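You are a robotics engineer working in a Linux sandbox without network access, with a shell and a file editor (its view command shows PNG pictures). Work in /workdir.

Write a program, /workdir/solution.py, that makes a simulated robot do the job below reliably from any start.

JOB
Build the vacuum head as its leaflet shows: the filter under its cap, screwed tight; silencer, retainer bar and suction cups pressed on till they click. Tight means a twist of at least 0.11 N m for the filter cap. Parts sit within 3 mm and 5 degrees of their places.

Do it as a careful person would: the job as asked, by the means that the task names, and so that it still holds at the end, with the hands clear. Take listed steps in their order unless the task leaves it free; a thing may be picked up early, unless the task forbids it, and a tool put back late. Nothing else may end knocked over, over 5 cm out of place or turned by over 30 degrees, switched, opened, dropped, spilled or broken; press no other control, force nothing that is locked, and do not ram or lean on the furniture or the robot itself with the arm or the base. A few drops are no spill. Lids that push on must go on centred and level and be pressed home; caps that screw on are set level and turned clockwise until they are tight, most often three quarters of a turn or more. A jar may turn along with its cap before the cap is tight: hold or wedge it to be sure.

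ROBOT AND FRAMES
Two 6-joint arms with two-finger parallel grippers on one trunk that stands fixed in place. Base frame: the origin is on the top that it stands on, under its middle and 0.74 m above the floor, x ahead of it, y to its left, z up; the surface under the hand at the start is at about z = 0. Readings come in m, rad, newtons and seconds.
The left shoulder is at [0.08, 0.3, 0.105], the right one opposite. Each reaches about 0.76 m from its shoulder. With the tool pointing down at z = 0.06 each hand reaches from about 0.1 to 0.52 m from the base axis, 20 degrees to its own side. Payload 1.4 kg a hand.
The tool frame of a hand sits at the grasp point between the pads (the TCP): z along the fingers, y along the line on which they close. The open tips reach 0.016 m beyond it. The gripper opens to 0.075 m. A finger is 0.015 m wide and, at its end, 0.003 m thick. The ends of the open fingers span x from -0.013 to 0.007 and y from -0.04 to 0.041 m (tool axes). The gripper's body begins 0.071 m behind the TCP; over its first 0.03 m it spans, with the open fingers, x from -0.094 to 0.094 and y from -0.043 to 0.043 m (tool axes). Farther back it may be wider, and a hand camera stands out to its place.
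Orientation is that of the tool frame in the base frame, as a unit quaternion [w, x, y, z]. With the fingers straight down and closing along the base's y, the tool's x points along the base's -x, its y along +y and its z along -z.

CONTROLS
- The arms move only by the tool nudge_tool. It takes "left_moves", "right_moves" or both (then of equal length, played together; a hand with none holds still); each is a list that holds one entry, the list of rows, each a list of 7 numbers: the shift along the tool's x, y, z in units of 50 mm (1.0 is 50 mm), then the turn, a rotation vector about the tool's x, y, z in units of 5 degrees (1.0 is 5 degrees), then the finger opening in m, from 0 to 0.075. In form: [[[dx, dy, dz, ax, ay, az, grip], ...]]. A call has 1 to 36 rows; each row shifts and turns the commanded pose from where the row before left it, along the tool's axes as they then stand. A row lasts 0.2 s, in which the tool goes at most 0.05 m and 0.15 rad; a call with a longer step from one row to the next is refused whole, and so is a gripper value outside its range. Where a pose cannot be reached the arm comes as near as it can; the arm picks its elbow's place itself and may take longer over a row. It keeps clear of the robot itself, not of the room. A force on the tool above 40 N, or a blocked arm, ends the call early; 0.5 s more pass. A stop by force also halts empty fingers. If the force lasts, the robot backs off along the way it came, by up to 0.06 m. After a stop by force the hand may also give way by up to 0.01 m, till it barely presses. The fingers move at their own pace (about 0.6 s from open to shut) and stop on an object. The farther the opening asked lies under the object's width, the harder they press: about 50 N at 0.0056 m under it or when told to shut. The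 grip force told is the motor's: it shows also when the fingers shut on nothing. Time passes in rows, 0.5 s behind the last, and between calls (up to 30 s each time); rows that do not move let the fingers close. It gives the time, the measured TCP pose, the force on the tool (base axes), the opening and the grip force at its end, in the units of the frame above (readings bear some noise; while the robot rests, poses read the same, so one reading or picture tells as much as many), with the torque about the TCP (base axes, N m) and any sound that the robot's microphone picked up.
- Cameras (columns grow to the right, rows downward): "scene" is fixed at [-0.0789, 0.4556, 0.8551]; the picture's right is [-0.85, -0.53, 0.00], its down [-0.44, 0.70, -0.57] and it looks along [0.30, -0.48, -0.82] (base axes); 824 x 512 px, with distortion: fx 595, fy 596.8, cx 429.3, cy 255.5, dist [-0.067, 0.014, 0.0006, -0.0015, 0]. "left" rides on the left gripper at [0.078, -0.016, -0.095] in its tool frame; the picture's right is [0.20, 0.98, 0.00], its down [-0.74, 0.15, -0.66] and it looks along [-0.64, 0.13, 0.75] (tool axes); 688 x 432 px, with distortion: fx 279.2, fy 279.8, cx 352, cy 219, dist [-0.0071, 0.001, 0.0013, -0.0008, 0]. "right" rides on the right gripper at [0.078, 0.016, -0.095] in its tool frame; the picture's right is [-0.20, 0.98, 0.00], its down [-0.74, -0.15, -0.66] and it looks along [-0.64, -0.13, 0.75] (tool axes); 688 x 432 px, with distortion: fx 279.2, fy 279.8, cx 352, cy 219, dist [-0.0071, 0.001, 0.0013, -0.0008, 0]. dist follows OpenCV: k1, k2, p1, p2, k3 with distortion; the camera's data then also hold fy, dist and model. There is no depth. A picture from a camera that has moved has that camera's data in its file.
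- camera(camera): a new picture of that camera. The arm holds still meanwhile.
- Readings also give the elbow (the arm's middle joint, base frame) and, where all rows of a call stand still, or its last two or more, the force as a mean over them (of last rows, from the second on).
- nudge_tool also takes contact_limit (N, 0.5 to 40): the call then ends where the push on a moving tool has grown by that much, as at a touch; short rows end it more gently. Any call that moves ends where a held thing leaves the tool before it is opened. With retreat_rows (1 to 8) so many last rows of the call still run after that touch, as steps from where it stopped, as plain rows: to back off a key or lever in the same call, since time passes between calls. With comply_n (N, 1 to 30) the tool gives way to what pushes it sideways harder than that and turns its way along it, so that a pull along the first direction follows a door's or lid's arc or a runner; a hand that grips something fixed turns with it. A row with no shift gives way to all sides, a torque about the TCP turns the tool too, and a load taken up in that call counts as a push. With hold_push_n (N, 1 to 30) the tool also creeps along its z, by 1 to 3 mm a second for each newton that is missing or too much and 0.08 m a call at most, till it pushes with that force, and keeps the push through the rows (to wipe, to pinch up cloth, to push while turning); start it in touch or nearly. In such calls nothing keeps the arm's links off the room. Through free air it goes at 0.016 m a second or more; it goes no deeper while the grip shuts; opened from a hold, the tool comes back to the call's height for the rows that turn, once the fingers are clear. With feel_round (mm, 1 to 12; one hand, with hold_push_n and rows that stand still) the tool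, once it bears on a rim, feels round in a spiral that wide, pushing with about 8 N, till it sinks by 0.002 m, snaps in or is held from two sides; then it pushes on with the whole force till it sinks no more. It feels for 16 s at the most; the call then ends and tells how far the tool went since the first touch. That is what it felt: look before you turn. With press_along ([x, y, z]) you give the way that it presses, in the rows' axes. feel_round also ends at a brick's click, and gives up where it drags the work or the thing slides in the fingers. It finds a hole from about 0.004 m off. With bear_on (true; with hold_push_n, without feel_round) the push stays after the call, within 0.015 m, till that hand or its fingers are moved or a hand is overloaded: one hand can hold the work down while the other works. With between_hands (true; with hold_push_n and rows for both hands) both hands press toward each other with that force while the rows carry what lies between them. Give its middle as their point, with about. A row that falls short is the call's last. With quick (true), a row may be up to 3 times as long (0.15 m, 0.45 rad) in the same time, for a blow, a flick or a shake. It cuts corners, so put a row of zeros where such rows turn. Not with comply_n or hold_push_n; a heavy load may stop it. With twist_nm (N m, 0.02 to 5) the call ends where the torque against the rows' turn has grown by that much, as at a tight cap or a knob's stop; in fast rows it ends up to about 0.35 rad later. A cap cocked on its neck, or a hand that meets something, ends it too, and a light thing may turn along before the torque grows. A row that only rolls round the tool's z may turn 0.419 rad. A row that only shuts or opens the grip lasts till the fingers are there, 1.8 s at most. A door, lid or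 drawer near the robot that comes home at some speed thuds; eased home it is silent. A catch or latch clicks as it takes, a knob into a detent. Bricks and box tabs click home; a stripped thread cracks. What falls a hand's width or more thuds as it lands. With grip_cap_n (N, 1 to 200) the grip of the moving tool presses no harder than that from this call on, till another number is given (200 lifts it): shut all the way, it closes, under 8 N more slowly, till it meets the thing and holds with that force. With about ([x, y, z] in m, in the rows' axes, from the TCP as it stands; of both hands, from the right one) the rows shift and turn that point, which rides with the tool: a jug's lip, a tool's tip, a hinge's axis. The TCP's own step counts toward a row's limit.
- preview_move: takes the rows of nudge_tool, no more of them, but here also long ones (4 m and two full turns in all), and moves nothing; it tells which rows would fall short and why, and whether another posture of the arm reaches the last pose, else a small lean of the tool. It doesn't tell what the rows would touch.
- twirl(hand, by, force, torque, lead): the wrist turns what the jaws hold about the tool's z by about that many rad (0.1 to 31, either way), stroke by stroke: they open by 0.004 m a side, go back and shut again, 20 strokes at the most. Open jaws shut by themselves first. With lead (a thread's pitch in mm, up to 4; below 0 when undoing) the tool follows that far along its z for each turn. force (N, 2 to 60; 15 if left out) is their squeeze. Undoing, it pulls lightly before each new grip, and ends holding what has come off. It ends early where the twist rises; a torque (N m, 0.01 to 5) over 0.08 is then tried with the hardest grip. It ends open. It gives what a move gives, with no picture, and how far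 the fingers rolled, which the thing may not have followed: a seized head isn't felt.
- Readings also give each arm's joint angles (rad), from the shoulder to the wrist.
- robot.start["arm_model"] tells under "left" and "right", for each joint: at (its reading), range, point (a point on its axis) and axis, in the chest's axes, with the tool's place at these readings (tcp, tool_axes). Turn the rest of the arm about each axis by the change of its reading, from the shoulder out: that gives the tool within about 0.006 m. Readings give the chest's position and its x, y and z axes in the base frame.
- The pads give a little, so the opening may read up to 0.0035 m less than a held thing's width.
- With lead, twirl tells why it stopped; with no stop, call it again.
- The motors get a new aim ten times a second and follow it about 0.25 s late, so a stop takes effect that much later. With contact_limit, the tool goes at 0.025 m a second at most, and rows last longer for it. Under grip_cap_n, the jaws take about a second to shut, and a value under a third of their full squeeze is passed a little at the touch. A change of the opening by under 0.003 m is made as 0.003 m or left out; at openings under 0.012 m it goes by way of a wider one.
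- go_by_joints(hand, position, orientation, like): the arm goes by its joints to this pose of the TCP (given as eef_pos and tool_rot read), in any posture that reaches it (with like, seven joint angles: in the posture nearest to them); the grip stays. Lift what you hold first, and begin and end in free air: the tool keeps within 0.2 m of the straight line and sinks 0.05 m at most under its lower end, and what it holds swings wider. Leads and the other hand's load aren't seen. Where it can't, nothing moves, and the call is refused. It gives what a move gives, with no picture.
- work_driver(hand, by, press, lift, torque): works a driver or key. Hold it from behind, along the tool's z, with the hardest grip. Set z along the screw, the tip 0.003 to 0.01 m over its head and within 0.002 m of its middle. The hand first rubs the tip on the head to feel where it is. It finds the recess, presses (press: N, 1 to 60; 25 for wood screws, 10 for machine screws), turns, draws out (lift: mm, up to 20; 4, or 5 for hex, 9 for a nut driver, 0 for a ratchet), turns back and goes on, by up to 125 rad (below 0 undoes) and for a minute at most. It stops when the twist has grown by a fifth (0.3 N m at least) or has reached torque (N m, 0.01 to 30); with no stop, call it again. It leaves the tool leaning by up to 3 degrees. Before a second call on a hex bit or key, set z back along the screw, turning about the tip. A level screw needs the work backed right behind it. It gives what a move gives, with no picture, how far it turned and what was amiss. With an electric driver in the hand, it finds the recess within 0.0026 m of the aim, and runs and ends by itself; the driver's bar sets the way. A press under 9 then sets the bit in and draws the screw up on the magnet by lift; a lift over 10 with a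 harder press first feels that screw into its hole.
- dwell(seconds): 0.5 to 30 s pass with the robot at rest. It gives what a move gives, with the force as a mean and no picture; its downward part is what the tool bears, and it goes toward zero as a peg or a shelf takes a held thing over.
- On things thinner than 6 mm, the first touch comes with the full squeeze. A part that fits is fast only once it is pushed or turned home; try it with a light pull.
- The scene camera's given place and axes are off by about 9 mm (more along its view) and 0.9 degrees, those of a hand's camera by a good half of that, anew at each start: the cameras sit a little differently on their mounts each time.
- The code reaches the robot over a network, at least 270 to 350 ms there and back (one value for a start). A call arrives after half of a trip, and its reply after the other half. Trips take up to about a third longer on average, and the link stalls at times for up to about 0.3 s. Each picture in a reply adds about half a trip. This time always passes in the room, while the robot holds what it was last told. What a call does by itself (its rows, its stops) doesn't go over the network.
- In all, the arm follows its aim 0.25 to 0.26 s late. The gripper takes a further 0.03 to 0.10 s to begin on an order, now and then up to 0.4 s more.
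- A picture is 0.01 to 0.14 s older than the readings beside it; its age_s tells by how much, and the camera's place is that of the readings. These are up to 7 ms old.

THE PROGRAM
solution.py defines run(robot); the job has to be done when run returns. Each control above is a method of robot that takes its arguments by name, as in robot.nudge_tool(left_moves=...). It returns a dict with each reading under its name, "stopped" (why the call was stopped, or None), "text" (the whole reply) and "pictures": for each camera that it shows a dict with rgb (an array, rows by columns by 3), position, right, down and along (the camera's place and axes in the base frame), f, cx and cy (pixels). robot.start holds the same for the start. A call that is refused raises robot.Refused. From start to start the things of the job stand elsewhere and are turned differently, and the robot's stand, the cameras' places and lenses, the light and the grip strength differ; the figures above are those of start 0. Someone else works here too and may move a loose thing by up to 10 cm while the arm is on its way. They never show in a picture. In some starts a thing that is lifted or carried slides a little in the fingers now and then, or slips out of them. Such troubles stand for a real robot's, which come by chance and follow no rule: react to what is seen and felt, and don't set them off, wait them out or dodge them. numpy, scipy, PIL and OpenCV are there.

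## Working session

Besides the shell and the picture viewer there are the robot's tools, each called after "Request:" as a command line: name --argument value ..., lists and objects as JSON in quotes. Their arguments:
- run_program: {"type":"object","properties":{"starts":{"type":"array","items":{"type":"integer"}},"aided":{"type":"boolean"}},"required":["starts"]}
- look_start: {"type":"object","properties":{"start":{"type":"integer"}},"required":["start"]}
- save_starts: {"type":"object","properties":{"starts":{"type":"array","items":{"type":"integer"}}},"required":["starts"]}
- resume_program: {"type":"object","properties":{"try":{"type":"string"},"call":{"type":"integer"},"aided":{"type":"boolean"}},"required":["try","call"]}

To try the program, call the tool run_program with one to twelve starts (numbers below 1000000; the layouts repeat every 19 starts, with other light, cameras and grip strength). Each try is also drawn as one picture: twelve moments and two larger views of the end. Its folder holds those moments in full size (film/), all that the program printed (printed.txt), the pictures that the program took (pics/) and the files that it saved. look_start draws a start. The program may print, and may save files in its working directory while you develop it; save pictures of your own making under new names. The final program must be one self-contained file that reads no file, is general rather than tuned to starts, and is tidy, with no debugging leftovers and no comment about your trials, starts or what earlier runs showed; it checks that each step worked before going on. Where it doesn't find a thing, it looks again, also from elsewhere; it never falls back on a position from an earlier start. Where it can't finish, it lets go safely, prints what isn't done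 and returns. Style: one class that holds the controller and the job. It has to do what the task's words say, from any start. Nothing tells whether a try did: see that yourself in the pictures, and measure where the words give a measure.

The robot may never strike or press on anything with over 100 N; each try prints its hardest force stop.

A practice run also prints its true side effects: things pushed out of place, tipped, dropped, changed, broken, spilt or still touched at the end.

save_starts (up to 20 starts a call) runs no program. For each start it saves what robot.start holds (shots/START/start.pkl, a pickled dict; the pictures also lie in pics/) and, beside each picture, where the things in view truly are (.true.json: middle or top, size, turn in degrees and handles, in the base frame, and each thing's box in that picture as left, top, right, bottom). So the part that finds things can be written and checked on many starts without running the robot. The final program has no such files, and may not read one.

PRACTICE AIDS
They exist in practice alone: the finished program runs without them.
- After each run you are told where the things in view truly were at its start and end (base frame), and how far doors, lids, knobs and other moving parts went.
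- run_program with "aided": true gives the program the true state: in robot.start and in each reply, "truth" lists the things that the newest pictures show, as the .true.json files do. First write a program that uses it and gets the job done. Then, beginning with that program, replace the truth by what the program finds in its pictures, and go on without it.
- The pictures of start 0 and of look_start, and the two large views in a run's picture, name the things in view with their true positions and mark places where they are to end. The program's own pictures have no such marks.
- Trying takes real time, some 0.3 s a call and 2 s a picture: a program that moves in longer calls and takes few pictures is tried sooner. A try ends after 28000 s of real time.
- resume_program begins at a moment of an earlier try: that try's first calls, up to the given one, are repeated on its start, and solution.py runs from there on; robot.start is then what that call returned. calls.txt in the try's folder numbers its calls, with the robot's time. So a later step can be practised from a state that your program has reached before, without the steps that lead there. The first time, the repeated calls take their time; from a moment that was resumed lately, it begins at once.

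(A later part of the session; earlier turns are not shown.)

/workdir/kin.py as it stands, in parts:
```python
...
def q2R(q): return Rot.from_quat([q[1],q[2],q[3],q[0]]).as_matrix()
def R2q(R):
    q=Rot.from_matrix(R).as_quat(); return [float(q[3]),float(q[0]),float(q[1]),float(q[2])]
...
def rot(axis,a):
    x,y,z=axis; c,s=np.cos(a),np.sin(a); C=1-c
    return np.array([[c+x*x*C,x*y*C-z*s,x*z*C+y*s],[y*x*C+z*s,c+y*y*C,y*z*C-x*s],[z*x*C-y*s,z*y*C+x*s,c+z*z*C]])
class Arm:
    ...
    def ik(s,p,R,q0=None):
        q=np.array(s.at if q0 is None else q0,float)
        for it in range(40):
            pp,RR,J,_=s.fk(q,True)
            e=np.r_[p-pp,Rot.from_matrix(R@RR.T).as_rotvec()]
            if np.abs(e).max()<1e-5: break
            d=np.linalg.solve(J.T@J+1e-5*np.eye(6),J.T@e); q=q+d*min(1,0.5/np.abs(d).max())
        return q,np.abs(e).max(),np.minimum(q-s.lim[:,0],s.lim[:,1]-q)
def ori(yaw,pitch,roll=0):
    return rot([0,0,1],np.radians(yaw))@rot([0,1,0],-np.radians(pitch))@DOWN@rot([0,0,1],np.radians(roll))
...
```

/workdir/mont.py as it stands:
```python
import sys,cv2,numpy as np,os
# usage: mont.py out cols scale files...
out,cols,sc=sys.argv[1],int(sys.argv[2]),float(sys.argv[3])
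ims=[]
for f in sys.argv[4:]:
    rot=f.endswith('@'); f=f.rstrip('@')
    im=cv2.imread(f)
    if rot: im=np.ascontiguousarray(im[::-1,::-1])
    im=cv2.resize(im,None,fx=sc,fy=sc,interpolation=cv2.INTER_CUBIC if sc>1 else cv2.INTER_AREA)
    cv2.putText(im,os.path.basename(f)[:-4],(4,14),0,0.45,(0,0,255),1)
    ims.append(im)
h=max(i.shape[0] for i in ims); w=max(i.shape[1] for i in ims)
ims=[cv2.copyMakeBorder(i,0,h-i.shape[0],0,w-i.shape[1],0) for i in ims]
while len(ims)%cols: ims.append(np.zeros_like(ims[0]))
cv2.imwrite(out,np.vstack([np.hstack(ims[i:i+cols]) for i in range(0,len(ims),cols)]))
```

View /workdir/tmp/a.png

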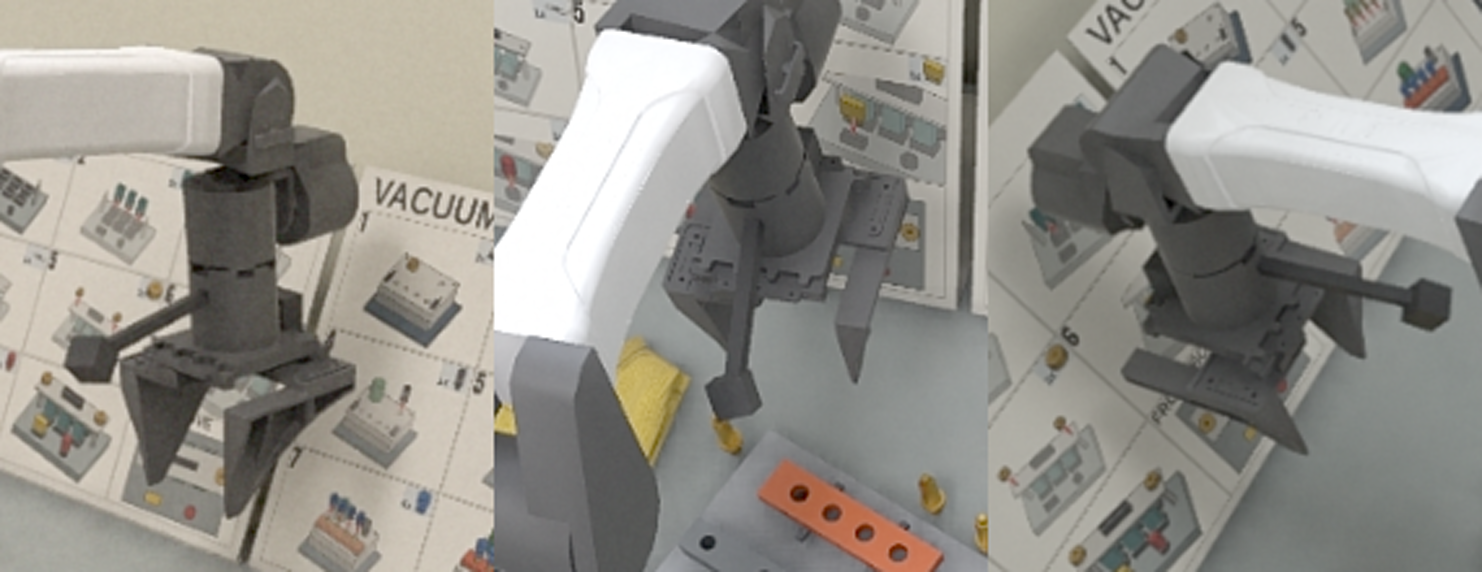

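```bash
cd /workdir; cat > dev.py <<'EOF'
"""development helpers: logging wrapper around robot"""
import numpy as np, pickle, time
from kin import *
np.set_printoptions(precision=4,suppress=True,linewidth=200)
class Log:
    def __init__(s,robot):
        s.r=robot; s.log=[('start',{},s.strip(robot.start))]; s.start=robot.start; s.Refused=robot.Refused; s.last=dict(robot.start)
    def strip(s,r):
        r=dict(r); r['pictures']={k:dict(v) for k,v in r.get('pictures',{}).items()}
        return r
    def __getattr__(s,name):
        f=getattr(s.r,name)
        def call(**k):
            r=f(**k); s.log.append((name,k,s.strip(r)))
            if 'left_eef_pos' in r: s.last=r
            return r
        return call
    def save(s): pickle.dump(s.log,open('log.pkl','wb'))
def go(robot,h,p,R,say=True):
    try:
        r=robot.go_by_joints(hand=h,position=list(map(float,p)),orientation=R2q(R))
        if say: print('GO',h,np.round(p,3),(np.array(r[h+'_eef_pos'])-p)*1000,np.degrees(Rot.from_matrix(R.T@q2R(r[h+'_tool_rot'])).as_rotvec()).round(1),r['time'],r['stopped'])
        return r
    except robot.Refused as e: print('refused',h,p,e)
EOF
cat > solution.py <<'EOF'
import sys; sys.path.insert(0,'/workdir')
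from dev import *
def run(robot):
    robot=Log(robot); st=robot.start
    arms={h:Arm(st['arm_model'][h],np.array(st['chest position'])) for h in ('left','right')}
    B=[t for t in st['truth'] if 'body' in t['name']][0]['centre']; B=np.array([B[0],B[1],0.065])
    rng=np.random.default_rng(0)
    for h,sg in (('right',-1),('left',1)):
        a=arms[h]; n=0; home=np.array(st[h+'_eef_pos'])
        go(robot,h,np.array([0.33,0.2*sg,0.16]),ori(-20*sg,15))
        for it in range(3000):
            p=B+np.array([rng.uniform(-.09,.07),rng.uniform(-.09,.09),rng.uniform(0.05,0.12)])
            az=np.degrees(np.arctan2(p[1]-0.3*sg,p[0]-0.06))
            R=ori(az+rng.uniform(-60,60),rng.uniform(-5,25),rng.uniform(-60,60))
            q,e,m=a.ik(p,R)
            if e>1e-4 or m.min()<0.06: continue
            c=p+R@np.array([0.078,-0.016*sg,-0.095]); al=R@np.array([-0.64,0.13*sg,0.75]); d=B-c; d/=np.linalg.norm(d)
            up=R@np.array([-0.74,0.15*sg,-0.66])
            if d@al<0.9 or d@up>-0.15: continue
            if go(robot,h,p,R):
                robot.camera(camera=h); n+=1
            if n>=14: break
        go(robot,h,np.array([0.33,0.2*sg,0.16]),ori(-20*sg,15))
        go(robot,h,np.array([0.36,0.3*sg,0.13]),ori(0,0))
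    robot.save()
EOF
```

```text
(no output)
```

Request:
run_program --starts '[0,8]' --aided true

```text
start 0: the program ran to its end; ended at 62 s after 62 calls; force stops 0; side effects: none; picture: runs/004_start0/film.png
truly, at the start (base frame, m): vacuum head body middle [0.314, 0.008, 0.039], turned -6.0 degrees; cup stem middle [0.156, 0.168, 0.027], turned -162.0 degrees; cup stem middle [0.264, 0.373, 0.027], turned -146.0 degrees; cup stem middle [0.209, 0.141, 0.027], turned 53.0 degrees; air filter middle [0.166, -0.107, 0.017], turned 59.0 degrees; retainer bar middle [0.275, 0.26, 0.02], turned -90.0 degrees; suction cup middle [0.246, -0.334, 0.012], turned 97.0 degrees; suction cup middle [0.293, -0.102, 0.012], turned -73.0 degrees; suction cup middle [0.221, -0.22, 0.02], turned -141.0 degrees; suction cup middle [0.274, -0.203, 0.02], turned 91.0 degrees; filter cap middle [0.321, -0.252, 0.022], turned -3.0 degrees; silencer middle [0.354, -0.19, 0.01], turned -161.0 degrees; stem board middle [0.24, 0.26, 0.013], turned -90.0 degrees; box leaflet middle [0.571, -0.412, 0.133], turned -90.0 degrees; cup board middle [0.24, -0.22, 0.01], turned -90.0 degrees; backup pack leaflet middle [0.571, 0.452, 0.133], turned -90.0 degrees
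truly, at the end (base frame, m): vacuum head body middle [0.314, 0.008, 0.039], turned -6.0 degrees; cup stem middle [0.156, 0.168, 0.027], turned -162.0 degrees; cup stem middle [0.264, 0.373, 0.027], turned -146.0 degrees; cup stem middle [0.33, 0.185, 0.027], turned 172.0 degrees; cup stem middle [0.209, 0.141, 0.027], turned 53.0 degrees; air filter middle [0.166, -0.107, 0.017], turned 59.0 degrees; retainer bar middle [0.275, 0.26, 0.02], turned -90.0 degrees; suction cup middle [0.246, -0.334, 0.012], turned 97.0 degrees; suction cup middle [0.293, -0.102, 0.012], turned -73.0 degrees; suction cup middle [0.221, -0.22, 0.02], turned -141.0 degrees; suction cup middle [0.274, -0.203, 0.02], turned 91.0 degrees; filter cap middle [0.321, -0.252, 0.022], turned -3.0 degrees; silencer middle [0.354, -0.19, 0.01], turned -161.0 degrees; stem board middle [0.24, 0.26, 0.013], turned -90.0 degrees; cup board middle [0.24, -0.22, 0.01], turned -90.0 degrees; teal t-shirt middle [0.315, -0.481, 0.011], its own corners (two of the hem, then the upper outer ends) [[0.435, -0.457, 0.013], [0.433, -0.522, 0.009], [0.347, -0.551, 0.009], [0.348, -0.408, 0.011]], the middle of its top edge [0.44, -0.478, 0.008], 28% lying open
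-0.3238] [ 0.2 -0.   0.3] 4.4 None
GO right [ 0.236 -0.069  0.176] [ 0.0299  0.7413 -0.1198] [-0.1  0.2  0. ] 6.3 None
GO right [0.292 0.024 0.124] [ 0.302  -1.5341  0.5117] [0.3 0.1 0. ] 8.2 None
GO right [ 0.335 -0.023  0.127] [ 0.1153  0.6632 -0.1787] [-0.  -0.1  0.3] 9.9 None
GO right [ 0.307 -0.005  0.118] [-0.0733  0.5902 -0.2432] [-0.1  0.2 -0.2] 11.8 None
GO right [0.261 0.043 0.164] [ 0.1357  0.3456 -0.7998] [-0.1  0.  -0.1] 13.7 None
GO right [0.282 0.022 0.152] [0.2446 0.0566 0.3526] [ 0.  -0.3  0.3] 15.5 None
GO right [0.311 0.028 0.158] [ 0.6802 -0.4215  0.5441] [-0.  -0.1  0.1] 17.2 None
GO right [ 0.363 -0.025  0.151] [-0.249  -0.0809 -0.7645] [-0.1  0.1 -0. ] 19.6 None
GO right [ 0.273 -0.04   0.161] [ 0.2588 -0.0471 -0.2536] [-0.1  0.2 -0.2] 21.5 None
GO right [ 0.237 -0.024  0.18 ] [ 0.0015  0.3503 -0.5291] [0.3 0.3 0.3] 23.1 None
GO right [ 0.243 -0.005  0.159] [ 0.0656 -0.1524  0.5468] [-0.2 -0.2  0.1] 24.8 None
GO right [ 0.275 -0.014  0.15 ] [-0.1955  0.0929 -0.2939] [0.1 0.3 0.1] 26.5 None
GO right [ 0.33 -0.2   0.16] [ 1.5 -0.1  0.1] [ 0.1 -0.2 -0.2] 28.5 None
GO right [ 0.36 -0.3   0.13] [-0.1  0.   0.6] [-0.1 -0.3  0.1] 29.8 None
GO left [0.33 0.2  0.16] [-0.1 -0.2 -0.1] [ 0.2  0.3 -0.3] 31.1 None
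GO left [0.316 0.061 0.138] [0.4728 0.3341 0.373 ] [-0.4 -0.1 -0.3] 32.5 None
GO left [0.244 0.029 0.134] [-0.1086  1.0765 -0.2845] [ 0.3 -0.1 -0.2] 34.3 None
GO left [ 0.325 -0.037  0.13 ] [0.4195 0.3554 0.6154] [0.1 0.1 0.1] 36.5 None
GO left [0.357 0.056 0.132] [ 0.983   0.3513 -0.4204] [ 0.2  0.3 -0.1] 38.6 None
GO left [0.268 0.045 0.153] [-0.7424  0.3005 -0.182 ] [-0.3  0.2  0.1] 40.8 None
GO left [0.303 0.039 0.141] [-0.4619  0.0951  0.0298] [-0.1 -0.1 -0.1] 43.0 None
GO left [0.313 0.057 0.165] [-0.142  -0.319  -0.0322] [ 0.  -0.  -0.1] 44.7 None
GO left [0.271 0.06  0.134] [ 0.3674  0.577  -0.3365] [ 0.2  0.2 -0.3] 46.4 None
GO left [0.34  0.019 0.12 ] [ 0.3794 -0.3767  0.7727] [0.4 0.  0. ] 48.8 None
GO left [0.306 0.007 0.132] [-0.3537 -0.0897 -0.5563] [-0.   0.2 -0.2] 50.9 None
GO left [0.27  0.056 0.116] [-0.2129  0.789   0.3681] [ 0.3 -0.   0. ] 53.0 None
GO left [0.286 0.054 0.163] [-0.9924  0.0179 -0.7258] [0.1 0.3 0.1] 55.3 None
GO left [0.319 0.015 0.116] [ 0.1296 -0.4638  0.7093] [ 0.3 -0.   0.4] 57.1 None
GO left [0.329 0.027 0.117] [0.3928 0.2898 0.0759] [ 0.1 -0.2 -0.2] 59.1 None
GO left [0.33 0.2  0.16] [-0.1  0.5  0. ] [-0.2  0.2 -0.1] 61.0 None
GO left [0.36 0.3  0.13] [ 0.2 -0.4  0.6] [-0.1 -0.2  0.3] 62.3 None

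start 8: the program ran to its end; ended at 58 s after 62 calls; force stops 0; side effects: none; picture: runs/004_start8/film.png
truly, at the start (base frame, m): vacuum head body middle [0.373, 0.018, 0.039], turned -71.0 degrees; cup stem middle [0.382, 0.366, 0.027], turned 13.0 degrees; cup stem middle [0.347, 0.169, 0.027], turned 148.0 degrees; cup stem middle [0.368, 0.214, 0.027], turned -77.0 degrees; cup stem middle [0.283, 0.183, 0.035], turned -12.0 degrees; air filter middle [0.283, -0.087, 0.009], turned 180.0 degrees; retainer bar middle [0.336, 0.264, 0.02], turned -110.0 degrees; suction cup middle [0.263, -0.28, 0.02], turned 17.0 degrees; suction cup middle [0.335, -0.337, 0.012], turned -3.0 degrees; suction cup middle [0.262, -0.244, 0.02], turned 90.0 degrees; suction cup middle [0.286, -0.337, 0.012], turned -179.0 degrees; filter cap middle [0.391, -0.232, 0.021], turned -14.0 degrees; silencer middle [0.386, -0.201, 0.01], turned 124.0 degrees; stem board middle [0.303, 0.276, 0.013], turned -110.0 degrees; cup board middle [0.29, -0.22, 0.01], turned -90.0 degrees; teal t-shirt middle [0.365, -0.481, 0.011], its own corners (two of the hem, then the upper outer ends) [[0.485, -0.457, 0.013], [0.483, -0.522, 0.009], [0.397, -0.551, 0.009], [0.398, -0.408, 0.011]], the middle of its top edge [0.49, -0.478, 0.008], 28% lying open
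truly, at the end (base frame, m): vacuum head body middle [0.373, 0.018, 0.039], turned -71.0 degrees; cup stem middle [0.382, 0.366, 0.027], turned 13.0 degrees; cup stem middle [0.347, 0.169, 0.027], turned 148.0 degrees; cup stem middle [0.368, 0.214, 0.027], turned -77.0 degrees; cup stem middle [0.283, 0.183, 0.035], turned -12.0 degrees; air filter middle [0.283, -0.087, 0.009], turned 180.0 degrees; retainer bar middle [0.336, 0.264, 0.02], turned -110.0 degrees; suction cup middle [0.263, -0.28, 0.02], turned 17.0 degrees; suction cup middle [0.335, -0.337, 0.012], turned -3.0 degrees; suction cup middle [0.262, -0.244, 0.02], turned 90.0 degrees; suction cup middle [0.286, -0.337, 0.012], turned -179.0 degrees; filter cap middle [0.391, -0.232, 0.021], turned -14.0 degrees; silencer middle [0.386, -0.201, 0.01], turned 124.0 degrees; stem board middle [0.303, 0.276, 0.013], turned -110.0 degrees; cup board middle [0.29, -0.22, 0.01], turned -90.0 degrees; teal t-shirt middle [0.365, -0.481, 0.011], its own corners (two of the hem, then the upper outer ends) [[0.485, -0.457, 0.013], [0.483, -0.522, 0.009], [0.397, -0.551, 0.009], [0.398, -0.408, 0.011]], the middle of its top edge [0.49, -0.478, 0.008], 28% lying open
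] [0.2 0.2 0.2] 4.7 None
GO right [ 0.295 -0.059  0.176] [ 0.1299  0.6413 -0.1198] [-0.3 -0.3  0.3] 6.6 None
GO right [0.351 0.034 0.124] [ 0.202  -0.7341  0.6117] [-0.  -0.2  0. ] 8.5 None
GO right [0.366 0.005 0.118] [-0.5733  0.1902 -0.6432] [ 0.1  0.1 -0.1] 10.3 None
GO right [0.32  0.053 0.164] [ 0.5357 -0.3544 -1.1998] [ 0.2  0.1 -0. ] 12.1 None
GO right [0.341 0.032 0.152] [ 0.3446  0.8566 -0.1474] [ 0.2 -0.4  0.1] 13.7 None
GO right [ 0.422 -0.015  0.151] [ 0.051  -0.3809 -0.1645] [ 0.1  0.2 -0. ] 15.7 None
GO right [ 0.332 -0.03   0.161] [-0.5412 -0.4471 -0.6536] [-0.1  0.  -0. ] 17.5 None
GO right [ 0.296 -0.014  0.18 ] [ 0.5015  0.0503 -0.7291] [0.4 0.  0.3] 19.0 None
GO right [0.302 0.005 0.159] [-0.2344 -0.1524  0.0468] [-0.2  0.  -0. ] 20.5 None
GO right [ 0.334 -0.004  0.15 ] [ 0.1045 -0.2071  0.3061] [ 0.2 -0.1  0.4] 22.1 None
GO right [ 0.344 -0.028  0.136] [ 0.5558 -0.1431 -0.3055] [-0.1  0.1 -0.3] 23.8 None
GO right [ 0.307 -0.056  0.167] [ 0.5264  0.5599 -0.2017] [0.2 0.1 0. ] 25.5 None
GO right [ 0.33 -0.2   0.16] [-0.1  0.4  0. ] [0.2 0.1 0. ] 27.2 None
GO right [ 0.36 -0.3   0.13] [-0.3  0.8  0. ] [-0.1 -0.1 -0.3] 28.4 None
GO left [0.33 0.2  0.16] [ 1.4 -0.3  0. ] [ 0.   0.1 -0.1] 29.7 None
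GO left [0.312 0.069 0.134] [ 0.173  -0.2746  0.3797] [ 0.1  0.1 -0.1] 30.9 None
GO left [0.416 0.066 0.132] [-0.617   0.4513  0.6796] [-0.2 -0.   0.2] 32.9 None
GO left [0.392 0.08  0.155] [ 0.7347 -0.8363 -0.8123] [ 0.  -0.   0.4] 34.5 None
GO left [0.327 0.055 0.153] [-0.0424  0.2005 -0.282 ] [-0.1 -0.2  0.3] 36.5 None
GO left [0.362 0.049 0.141] [-0.2619  0.1951  0.2298] [ 0.1 -0.1 -0.3] 38.6 None
GO left [0.372 0.067 0.165] [-0.242  -0.919  -0.5322] [ 0.  -0.1 -0. ] 40.1 None
GO left [0.33  0.07  0.134] [ 0.4674  0.777  -0.6365] [-0.   0.4  0.1] 41.7 None
GO left [0.295 0.093 0.125] [ 0.1188 -0.0087 -0.3114] [0.2 0.1 0.1] 43.3 None
GO left [0.399 0.029 0.12 ] [-0.3206 -0.1767  0.7727] [0.  0.2 0.4] 45.6 None
GO left [0.345 0.064 0.163] [ 0.6076 -0.7821  0.2742] [ 0.3  0.3 -0.1] 47.4 None
GO left [0.378 0.025 0.116] [-0.0704  0.4362  0.9093] [-0.2 -0.1  0.3] 49.1 None
GO left [0.37  0.046 0.14 ] [ 0.1681  0.1495 -0.5237] [-0.1  0.2 -0.2] 50.9 None
GO left [0.335 0.033 0.122] [ 0.2934  0.3336 -0.4228] [ 0.1 -0.  -0. ] 52.6 None
GO left [0.343 0.021 0.131] [-0.1521  0.447   0.3867] [-0.2  0.3 -0.2] 54.8 None
GO left [0.33 0.2  0.16] [ 0.9 -0.3 -0.1] [-0.  -0.3 -0. ] 56.6 None
GO left [0.36 0.3  0.13] [-0.3  0.1  0.6] [-0.2 -0.3  0.1] 57.8 None
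```

```bash
cd /workdir; P=runs/004_start0/pics; ls $P | grep png | tr '\n' ' '; python3 mont.py tmp/a.png 2 1.15 $P/003_right.png@ $P/005_right.png@ $P/009_right.png@ $P/011_right.png@ $P/034_left.png@ $P/036_left.png@
```

```text
000_left.png 000_right.png 000_scene.png 003_right.png 005_right.png 008_right.png 010_right.png 012_right.png 015_right.png 017_right.png 019_right.png 022_right.png 024_right.png 026_right.png 029_right.png 031_right.png 033_right.png 039_left.png 042_left.png 044_left.png 046_left.png 049_left.png 051_left.png 053_left.png 056_left.png 058_left.png 060_left.png 063_left.png 065_left.png 067_left.png 070_left.png [ WARN:0@0.034] global loadsave.cpp:275 findDecoder imread_('runs/004_start0/pics/009_right.png'): can't open/read file: check file path/integrity
Traceback (most recent call last):
  File "/workdir/mont.py", line 8, in <module>
    if rot: im=np.ascontiguousarray(im[::-1,::-1])
                                    ~~^^^^^^^^^^^
TypeError: 'NoneType' object is not subscriptable
```

View /workdir/tmp/a.png

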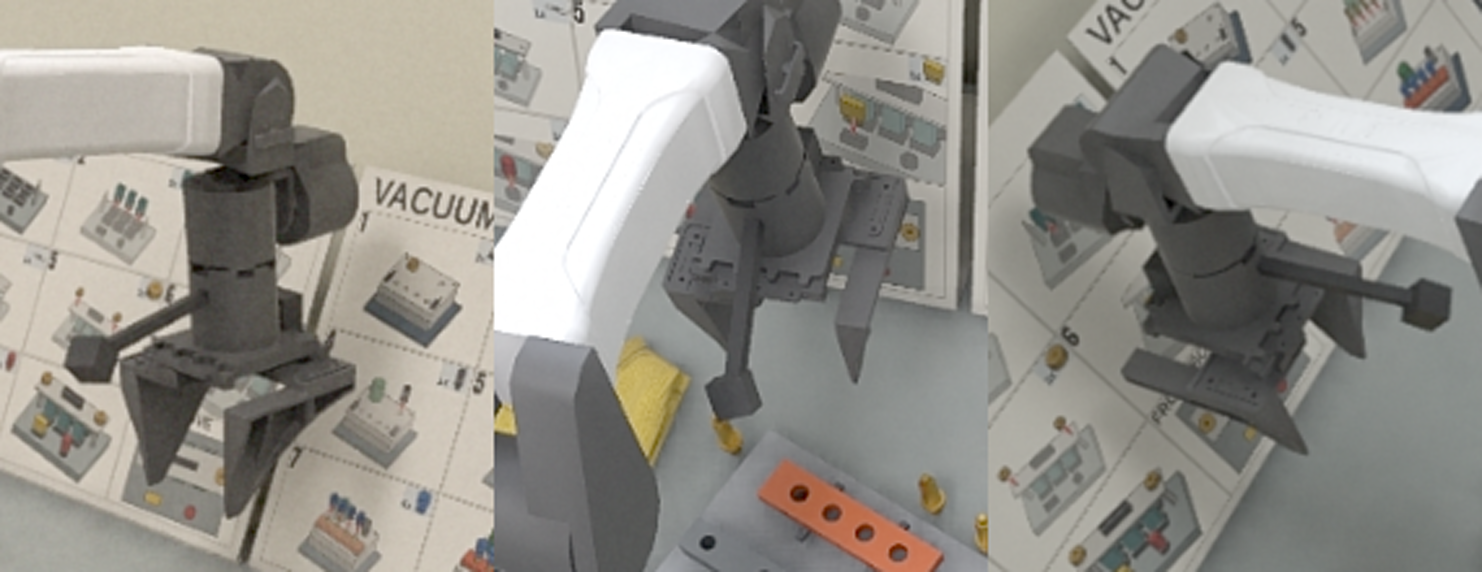

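```bash
cd /workdir; P=runs/004_start0/pics; python3 mont.py tmp/a.png 2 1.15 $P/003_right.png@ $P/008_right.png@ $P/012_right.png@ $P/022_right.png@ $P/039_left.png@ $P/046_left.png@
```

```text
(no output)
```

View /workdir/tmp/a.png

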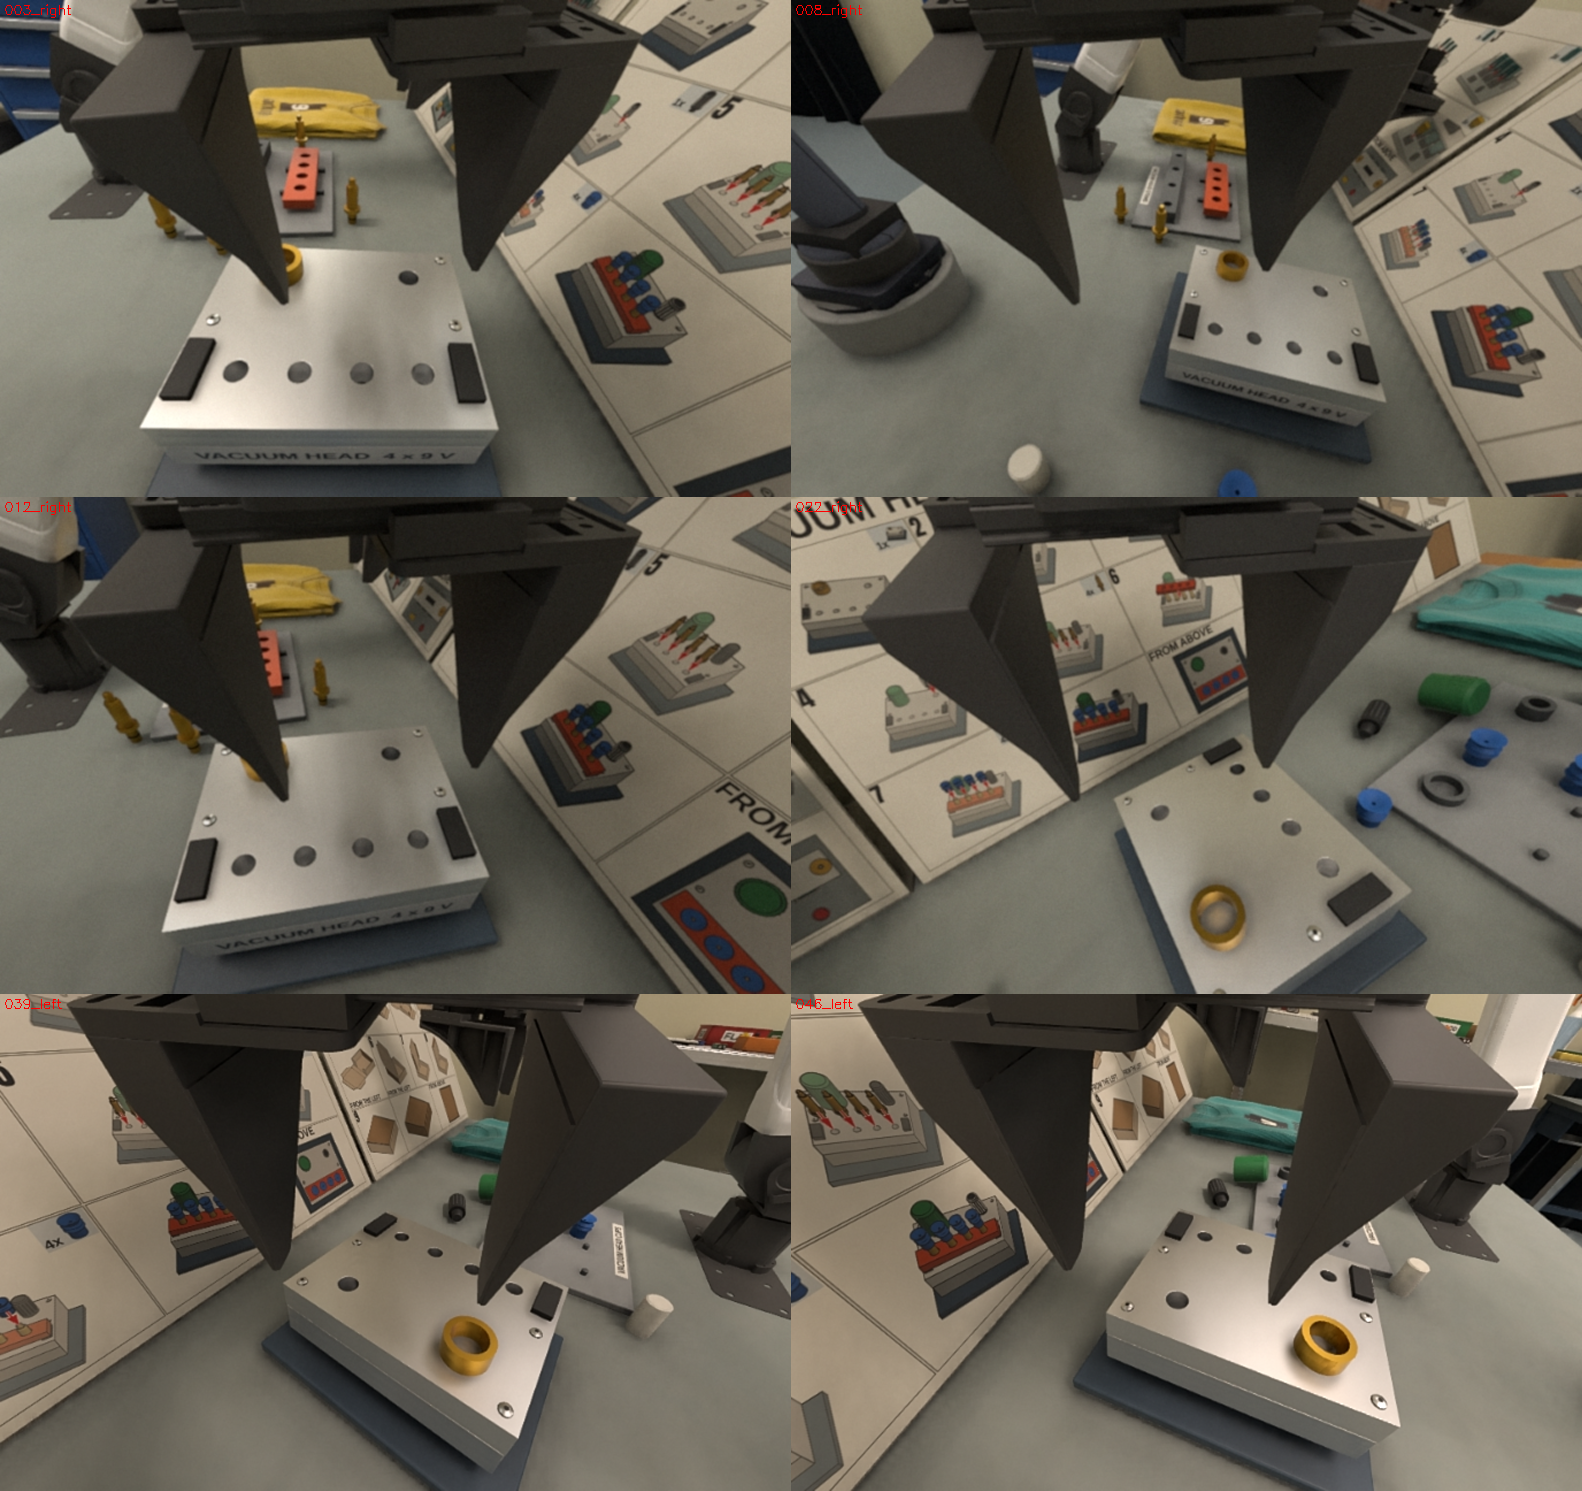

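```bash
cd /workdir; cat > vis0.py <<'EOF'
import numpy as np, cv2, pickle
from kin import *
np.set_printoptions(precision=4,suppress=True,linewidth=200)
class Cam:
    def __init__(s,pic):
        s.rgb=pic['rgb']; s.p=np.array(pic['position'],float)
        R=np.array([pic['right'],pic['down'],pic['along']],float).T
        u,_,v=np.linalg.svd(R); s.R=u@v
        s.f=np.array([pic['f'],pic.get('fy',pic['f'])]); s.c=np.array([pic['cx'],pic['cy']]); s.d=np.array(pic.get('dist',[0]*5),float)
    def pix(s,Xc):
        x=Xc[...,0]/Xc[...,2]; y=Xc[...,1]/Xc[...,2]; r=x*x+y*y; k1,k2,p1,p2,k3=s.d
        g=1+r*(k1+r*(k2+r*k3))
        return np.stack([x*g+2*p1*x*y+p2*(r+2*x*x),y*g+p1*(r+2*y*y)+2*p2*x*y],-1)*s.f+s.c
    def proj(s,X): return s.pix((np.asarray(X)-s.p)@s.R)
    def ray(s,uv):
        uv=np.asarray(uv,float); K=np.array([[s.f[0],0,s.c[0]],[0,s.f[1],s.c[1]],[0,0,1]])
        n=cv2.undistortPoints(uv.reshape(-1,1,2),K,s.d).reshape(uv.shape)
        return np.concatenate([n,np.ones(n.shape[:-1]+(1,))],-1)@s.R.T
    def onz(s,uv,z):
        d=s.ray(uv); return s.p+d*((z-s.p[2])/d[...,2])[...,None]
def load(run):
    L=pickle.load(open(f'runs/{run}/log.pkl','rb')); out=[]; last=L[0][2]
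    for name,k,r in L:
        if 'left_eef_pos' in r: last=r
        for h,p in r['pictures'].items():
            if name!='start': out.append(dict(h=h,pic=p,st=last,truth=r.get('truth')))
    return L,out
EOF
cat > t1.py <<'EOF'
from vis0 import *
L,V=load('004_start0')
c0=np.array([.314,.008,0]); Rb=rot([0,0,1],np.radians(-6))
xs=np.arange(-.1,.1,.00025); ys=np.arange(.08,-.08,-.00025)
G=np.stack(list(np.meshgrid(xs,ys))+[np.full((len(ys),len(xs)),.065)],-1)@Rb.T+c0
ims=[]
for i in (0,7,14,17):
    c=Cam(V[i]['pic']); uv=c.proj(G).astype(np.float32)
    im=cv2.remap(c.rgb[...,::-1].copy(),uv[...,0],uv[...,1],cv2.INTER_CUBIC)
    for x in range(0,800,40): cv2.line(im,(x,0),(x,10 if x!=400 else 640),(0,0,255))
    for y in range(0,640,40): cv2.line(im,(0,y),(10 if y!=320 else 800,y),(0,0,255))
    ims.append(im)
cv2.imwrite('tmp/a.png',np.vstack([np.hstack(ims[:2]),np.hstack(ims[2:])]))
for v in V[:2]+V[14:16]:
    h=v['h']; c=Cam(v['pic']); R=q2R(v['st'][h+'_tool_rot']); p=np.array(v['st'][h+'_eef_pos'])
    print(h,R.T@(c.p-p),(R.T@c.R).T.ravel(),c.f,c.c,c.d)
EOF
python3 t1.py
```

```text
right [ 0.0778  0.0173 -0.0948] [-0.2015  0.9795  0.0005 -0.7385 -0.1516 -0.657  -0.6434 -0.1328  0.7539] [279.2 279.8] [352. 219.] [-0.0071  0.001   0.0013 -0.0008  0.    ]
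right [ 0.0777  0.0163 -0.0941] [-0.1971  0.9804 -0.0046 -0.7373 -0.1513 -0.6585 -0.6462 -0.1264  0.7526] [279.2 279.8] [352. 219.] [-0.0071  0.001   0.0013 -0.0008  0.    ]
left [ 0.0765 -0.0165 -0.094 ] [ 0.2025  0.9793  0.0004 -0.7386  0.153  -0.6566 -0.6431  0.1326  0.7542] [279.2 279.8] [352. 219.] [-0.0071  0.001   0.0013 -0.0008  0.    ]
left [ 0.0752 -0.0162 -0.0943] [ 0.2036  0.9791  0.0004 -0.7384  0.1538 -0.6566 -0.6429  0.1333  0.7543] [279.2 279.8] [352. 219.] [-0.0071  0.001   0.0013 -0.0008  0.    ]
```

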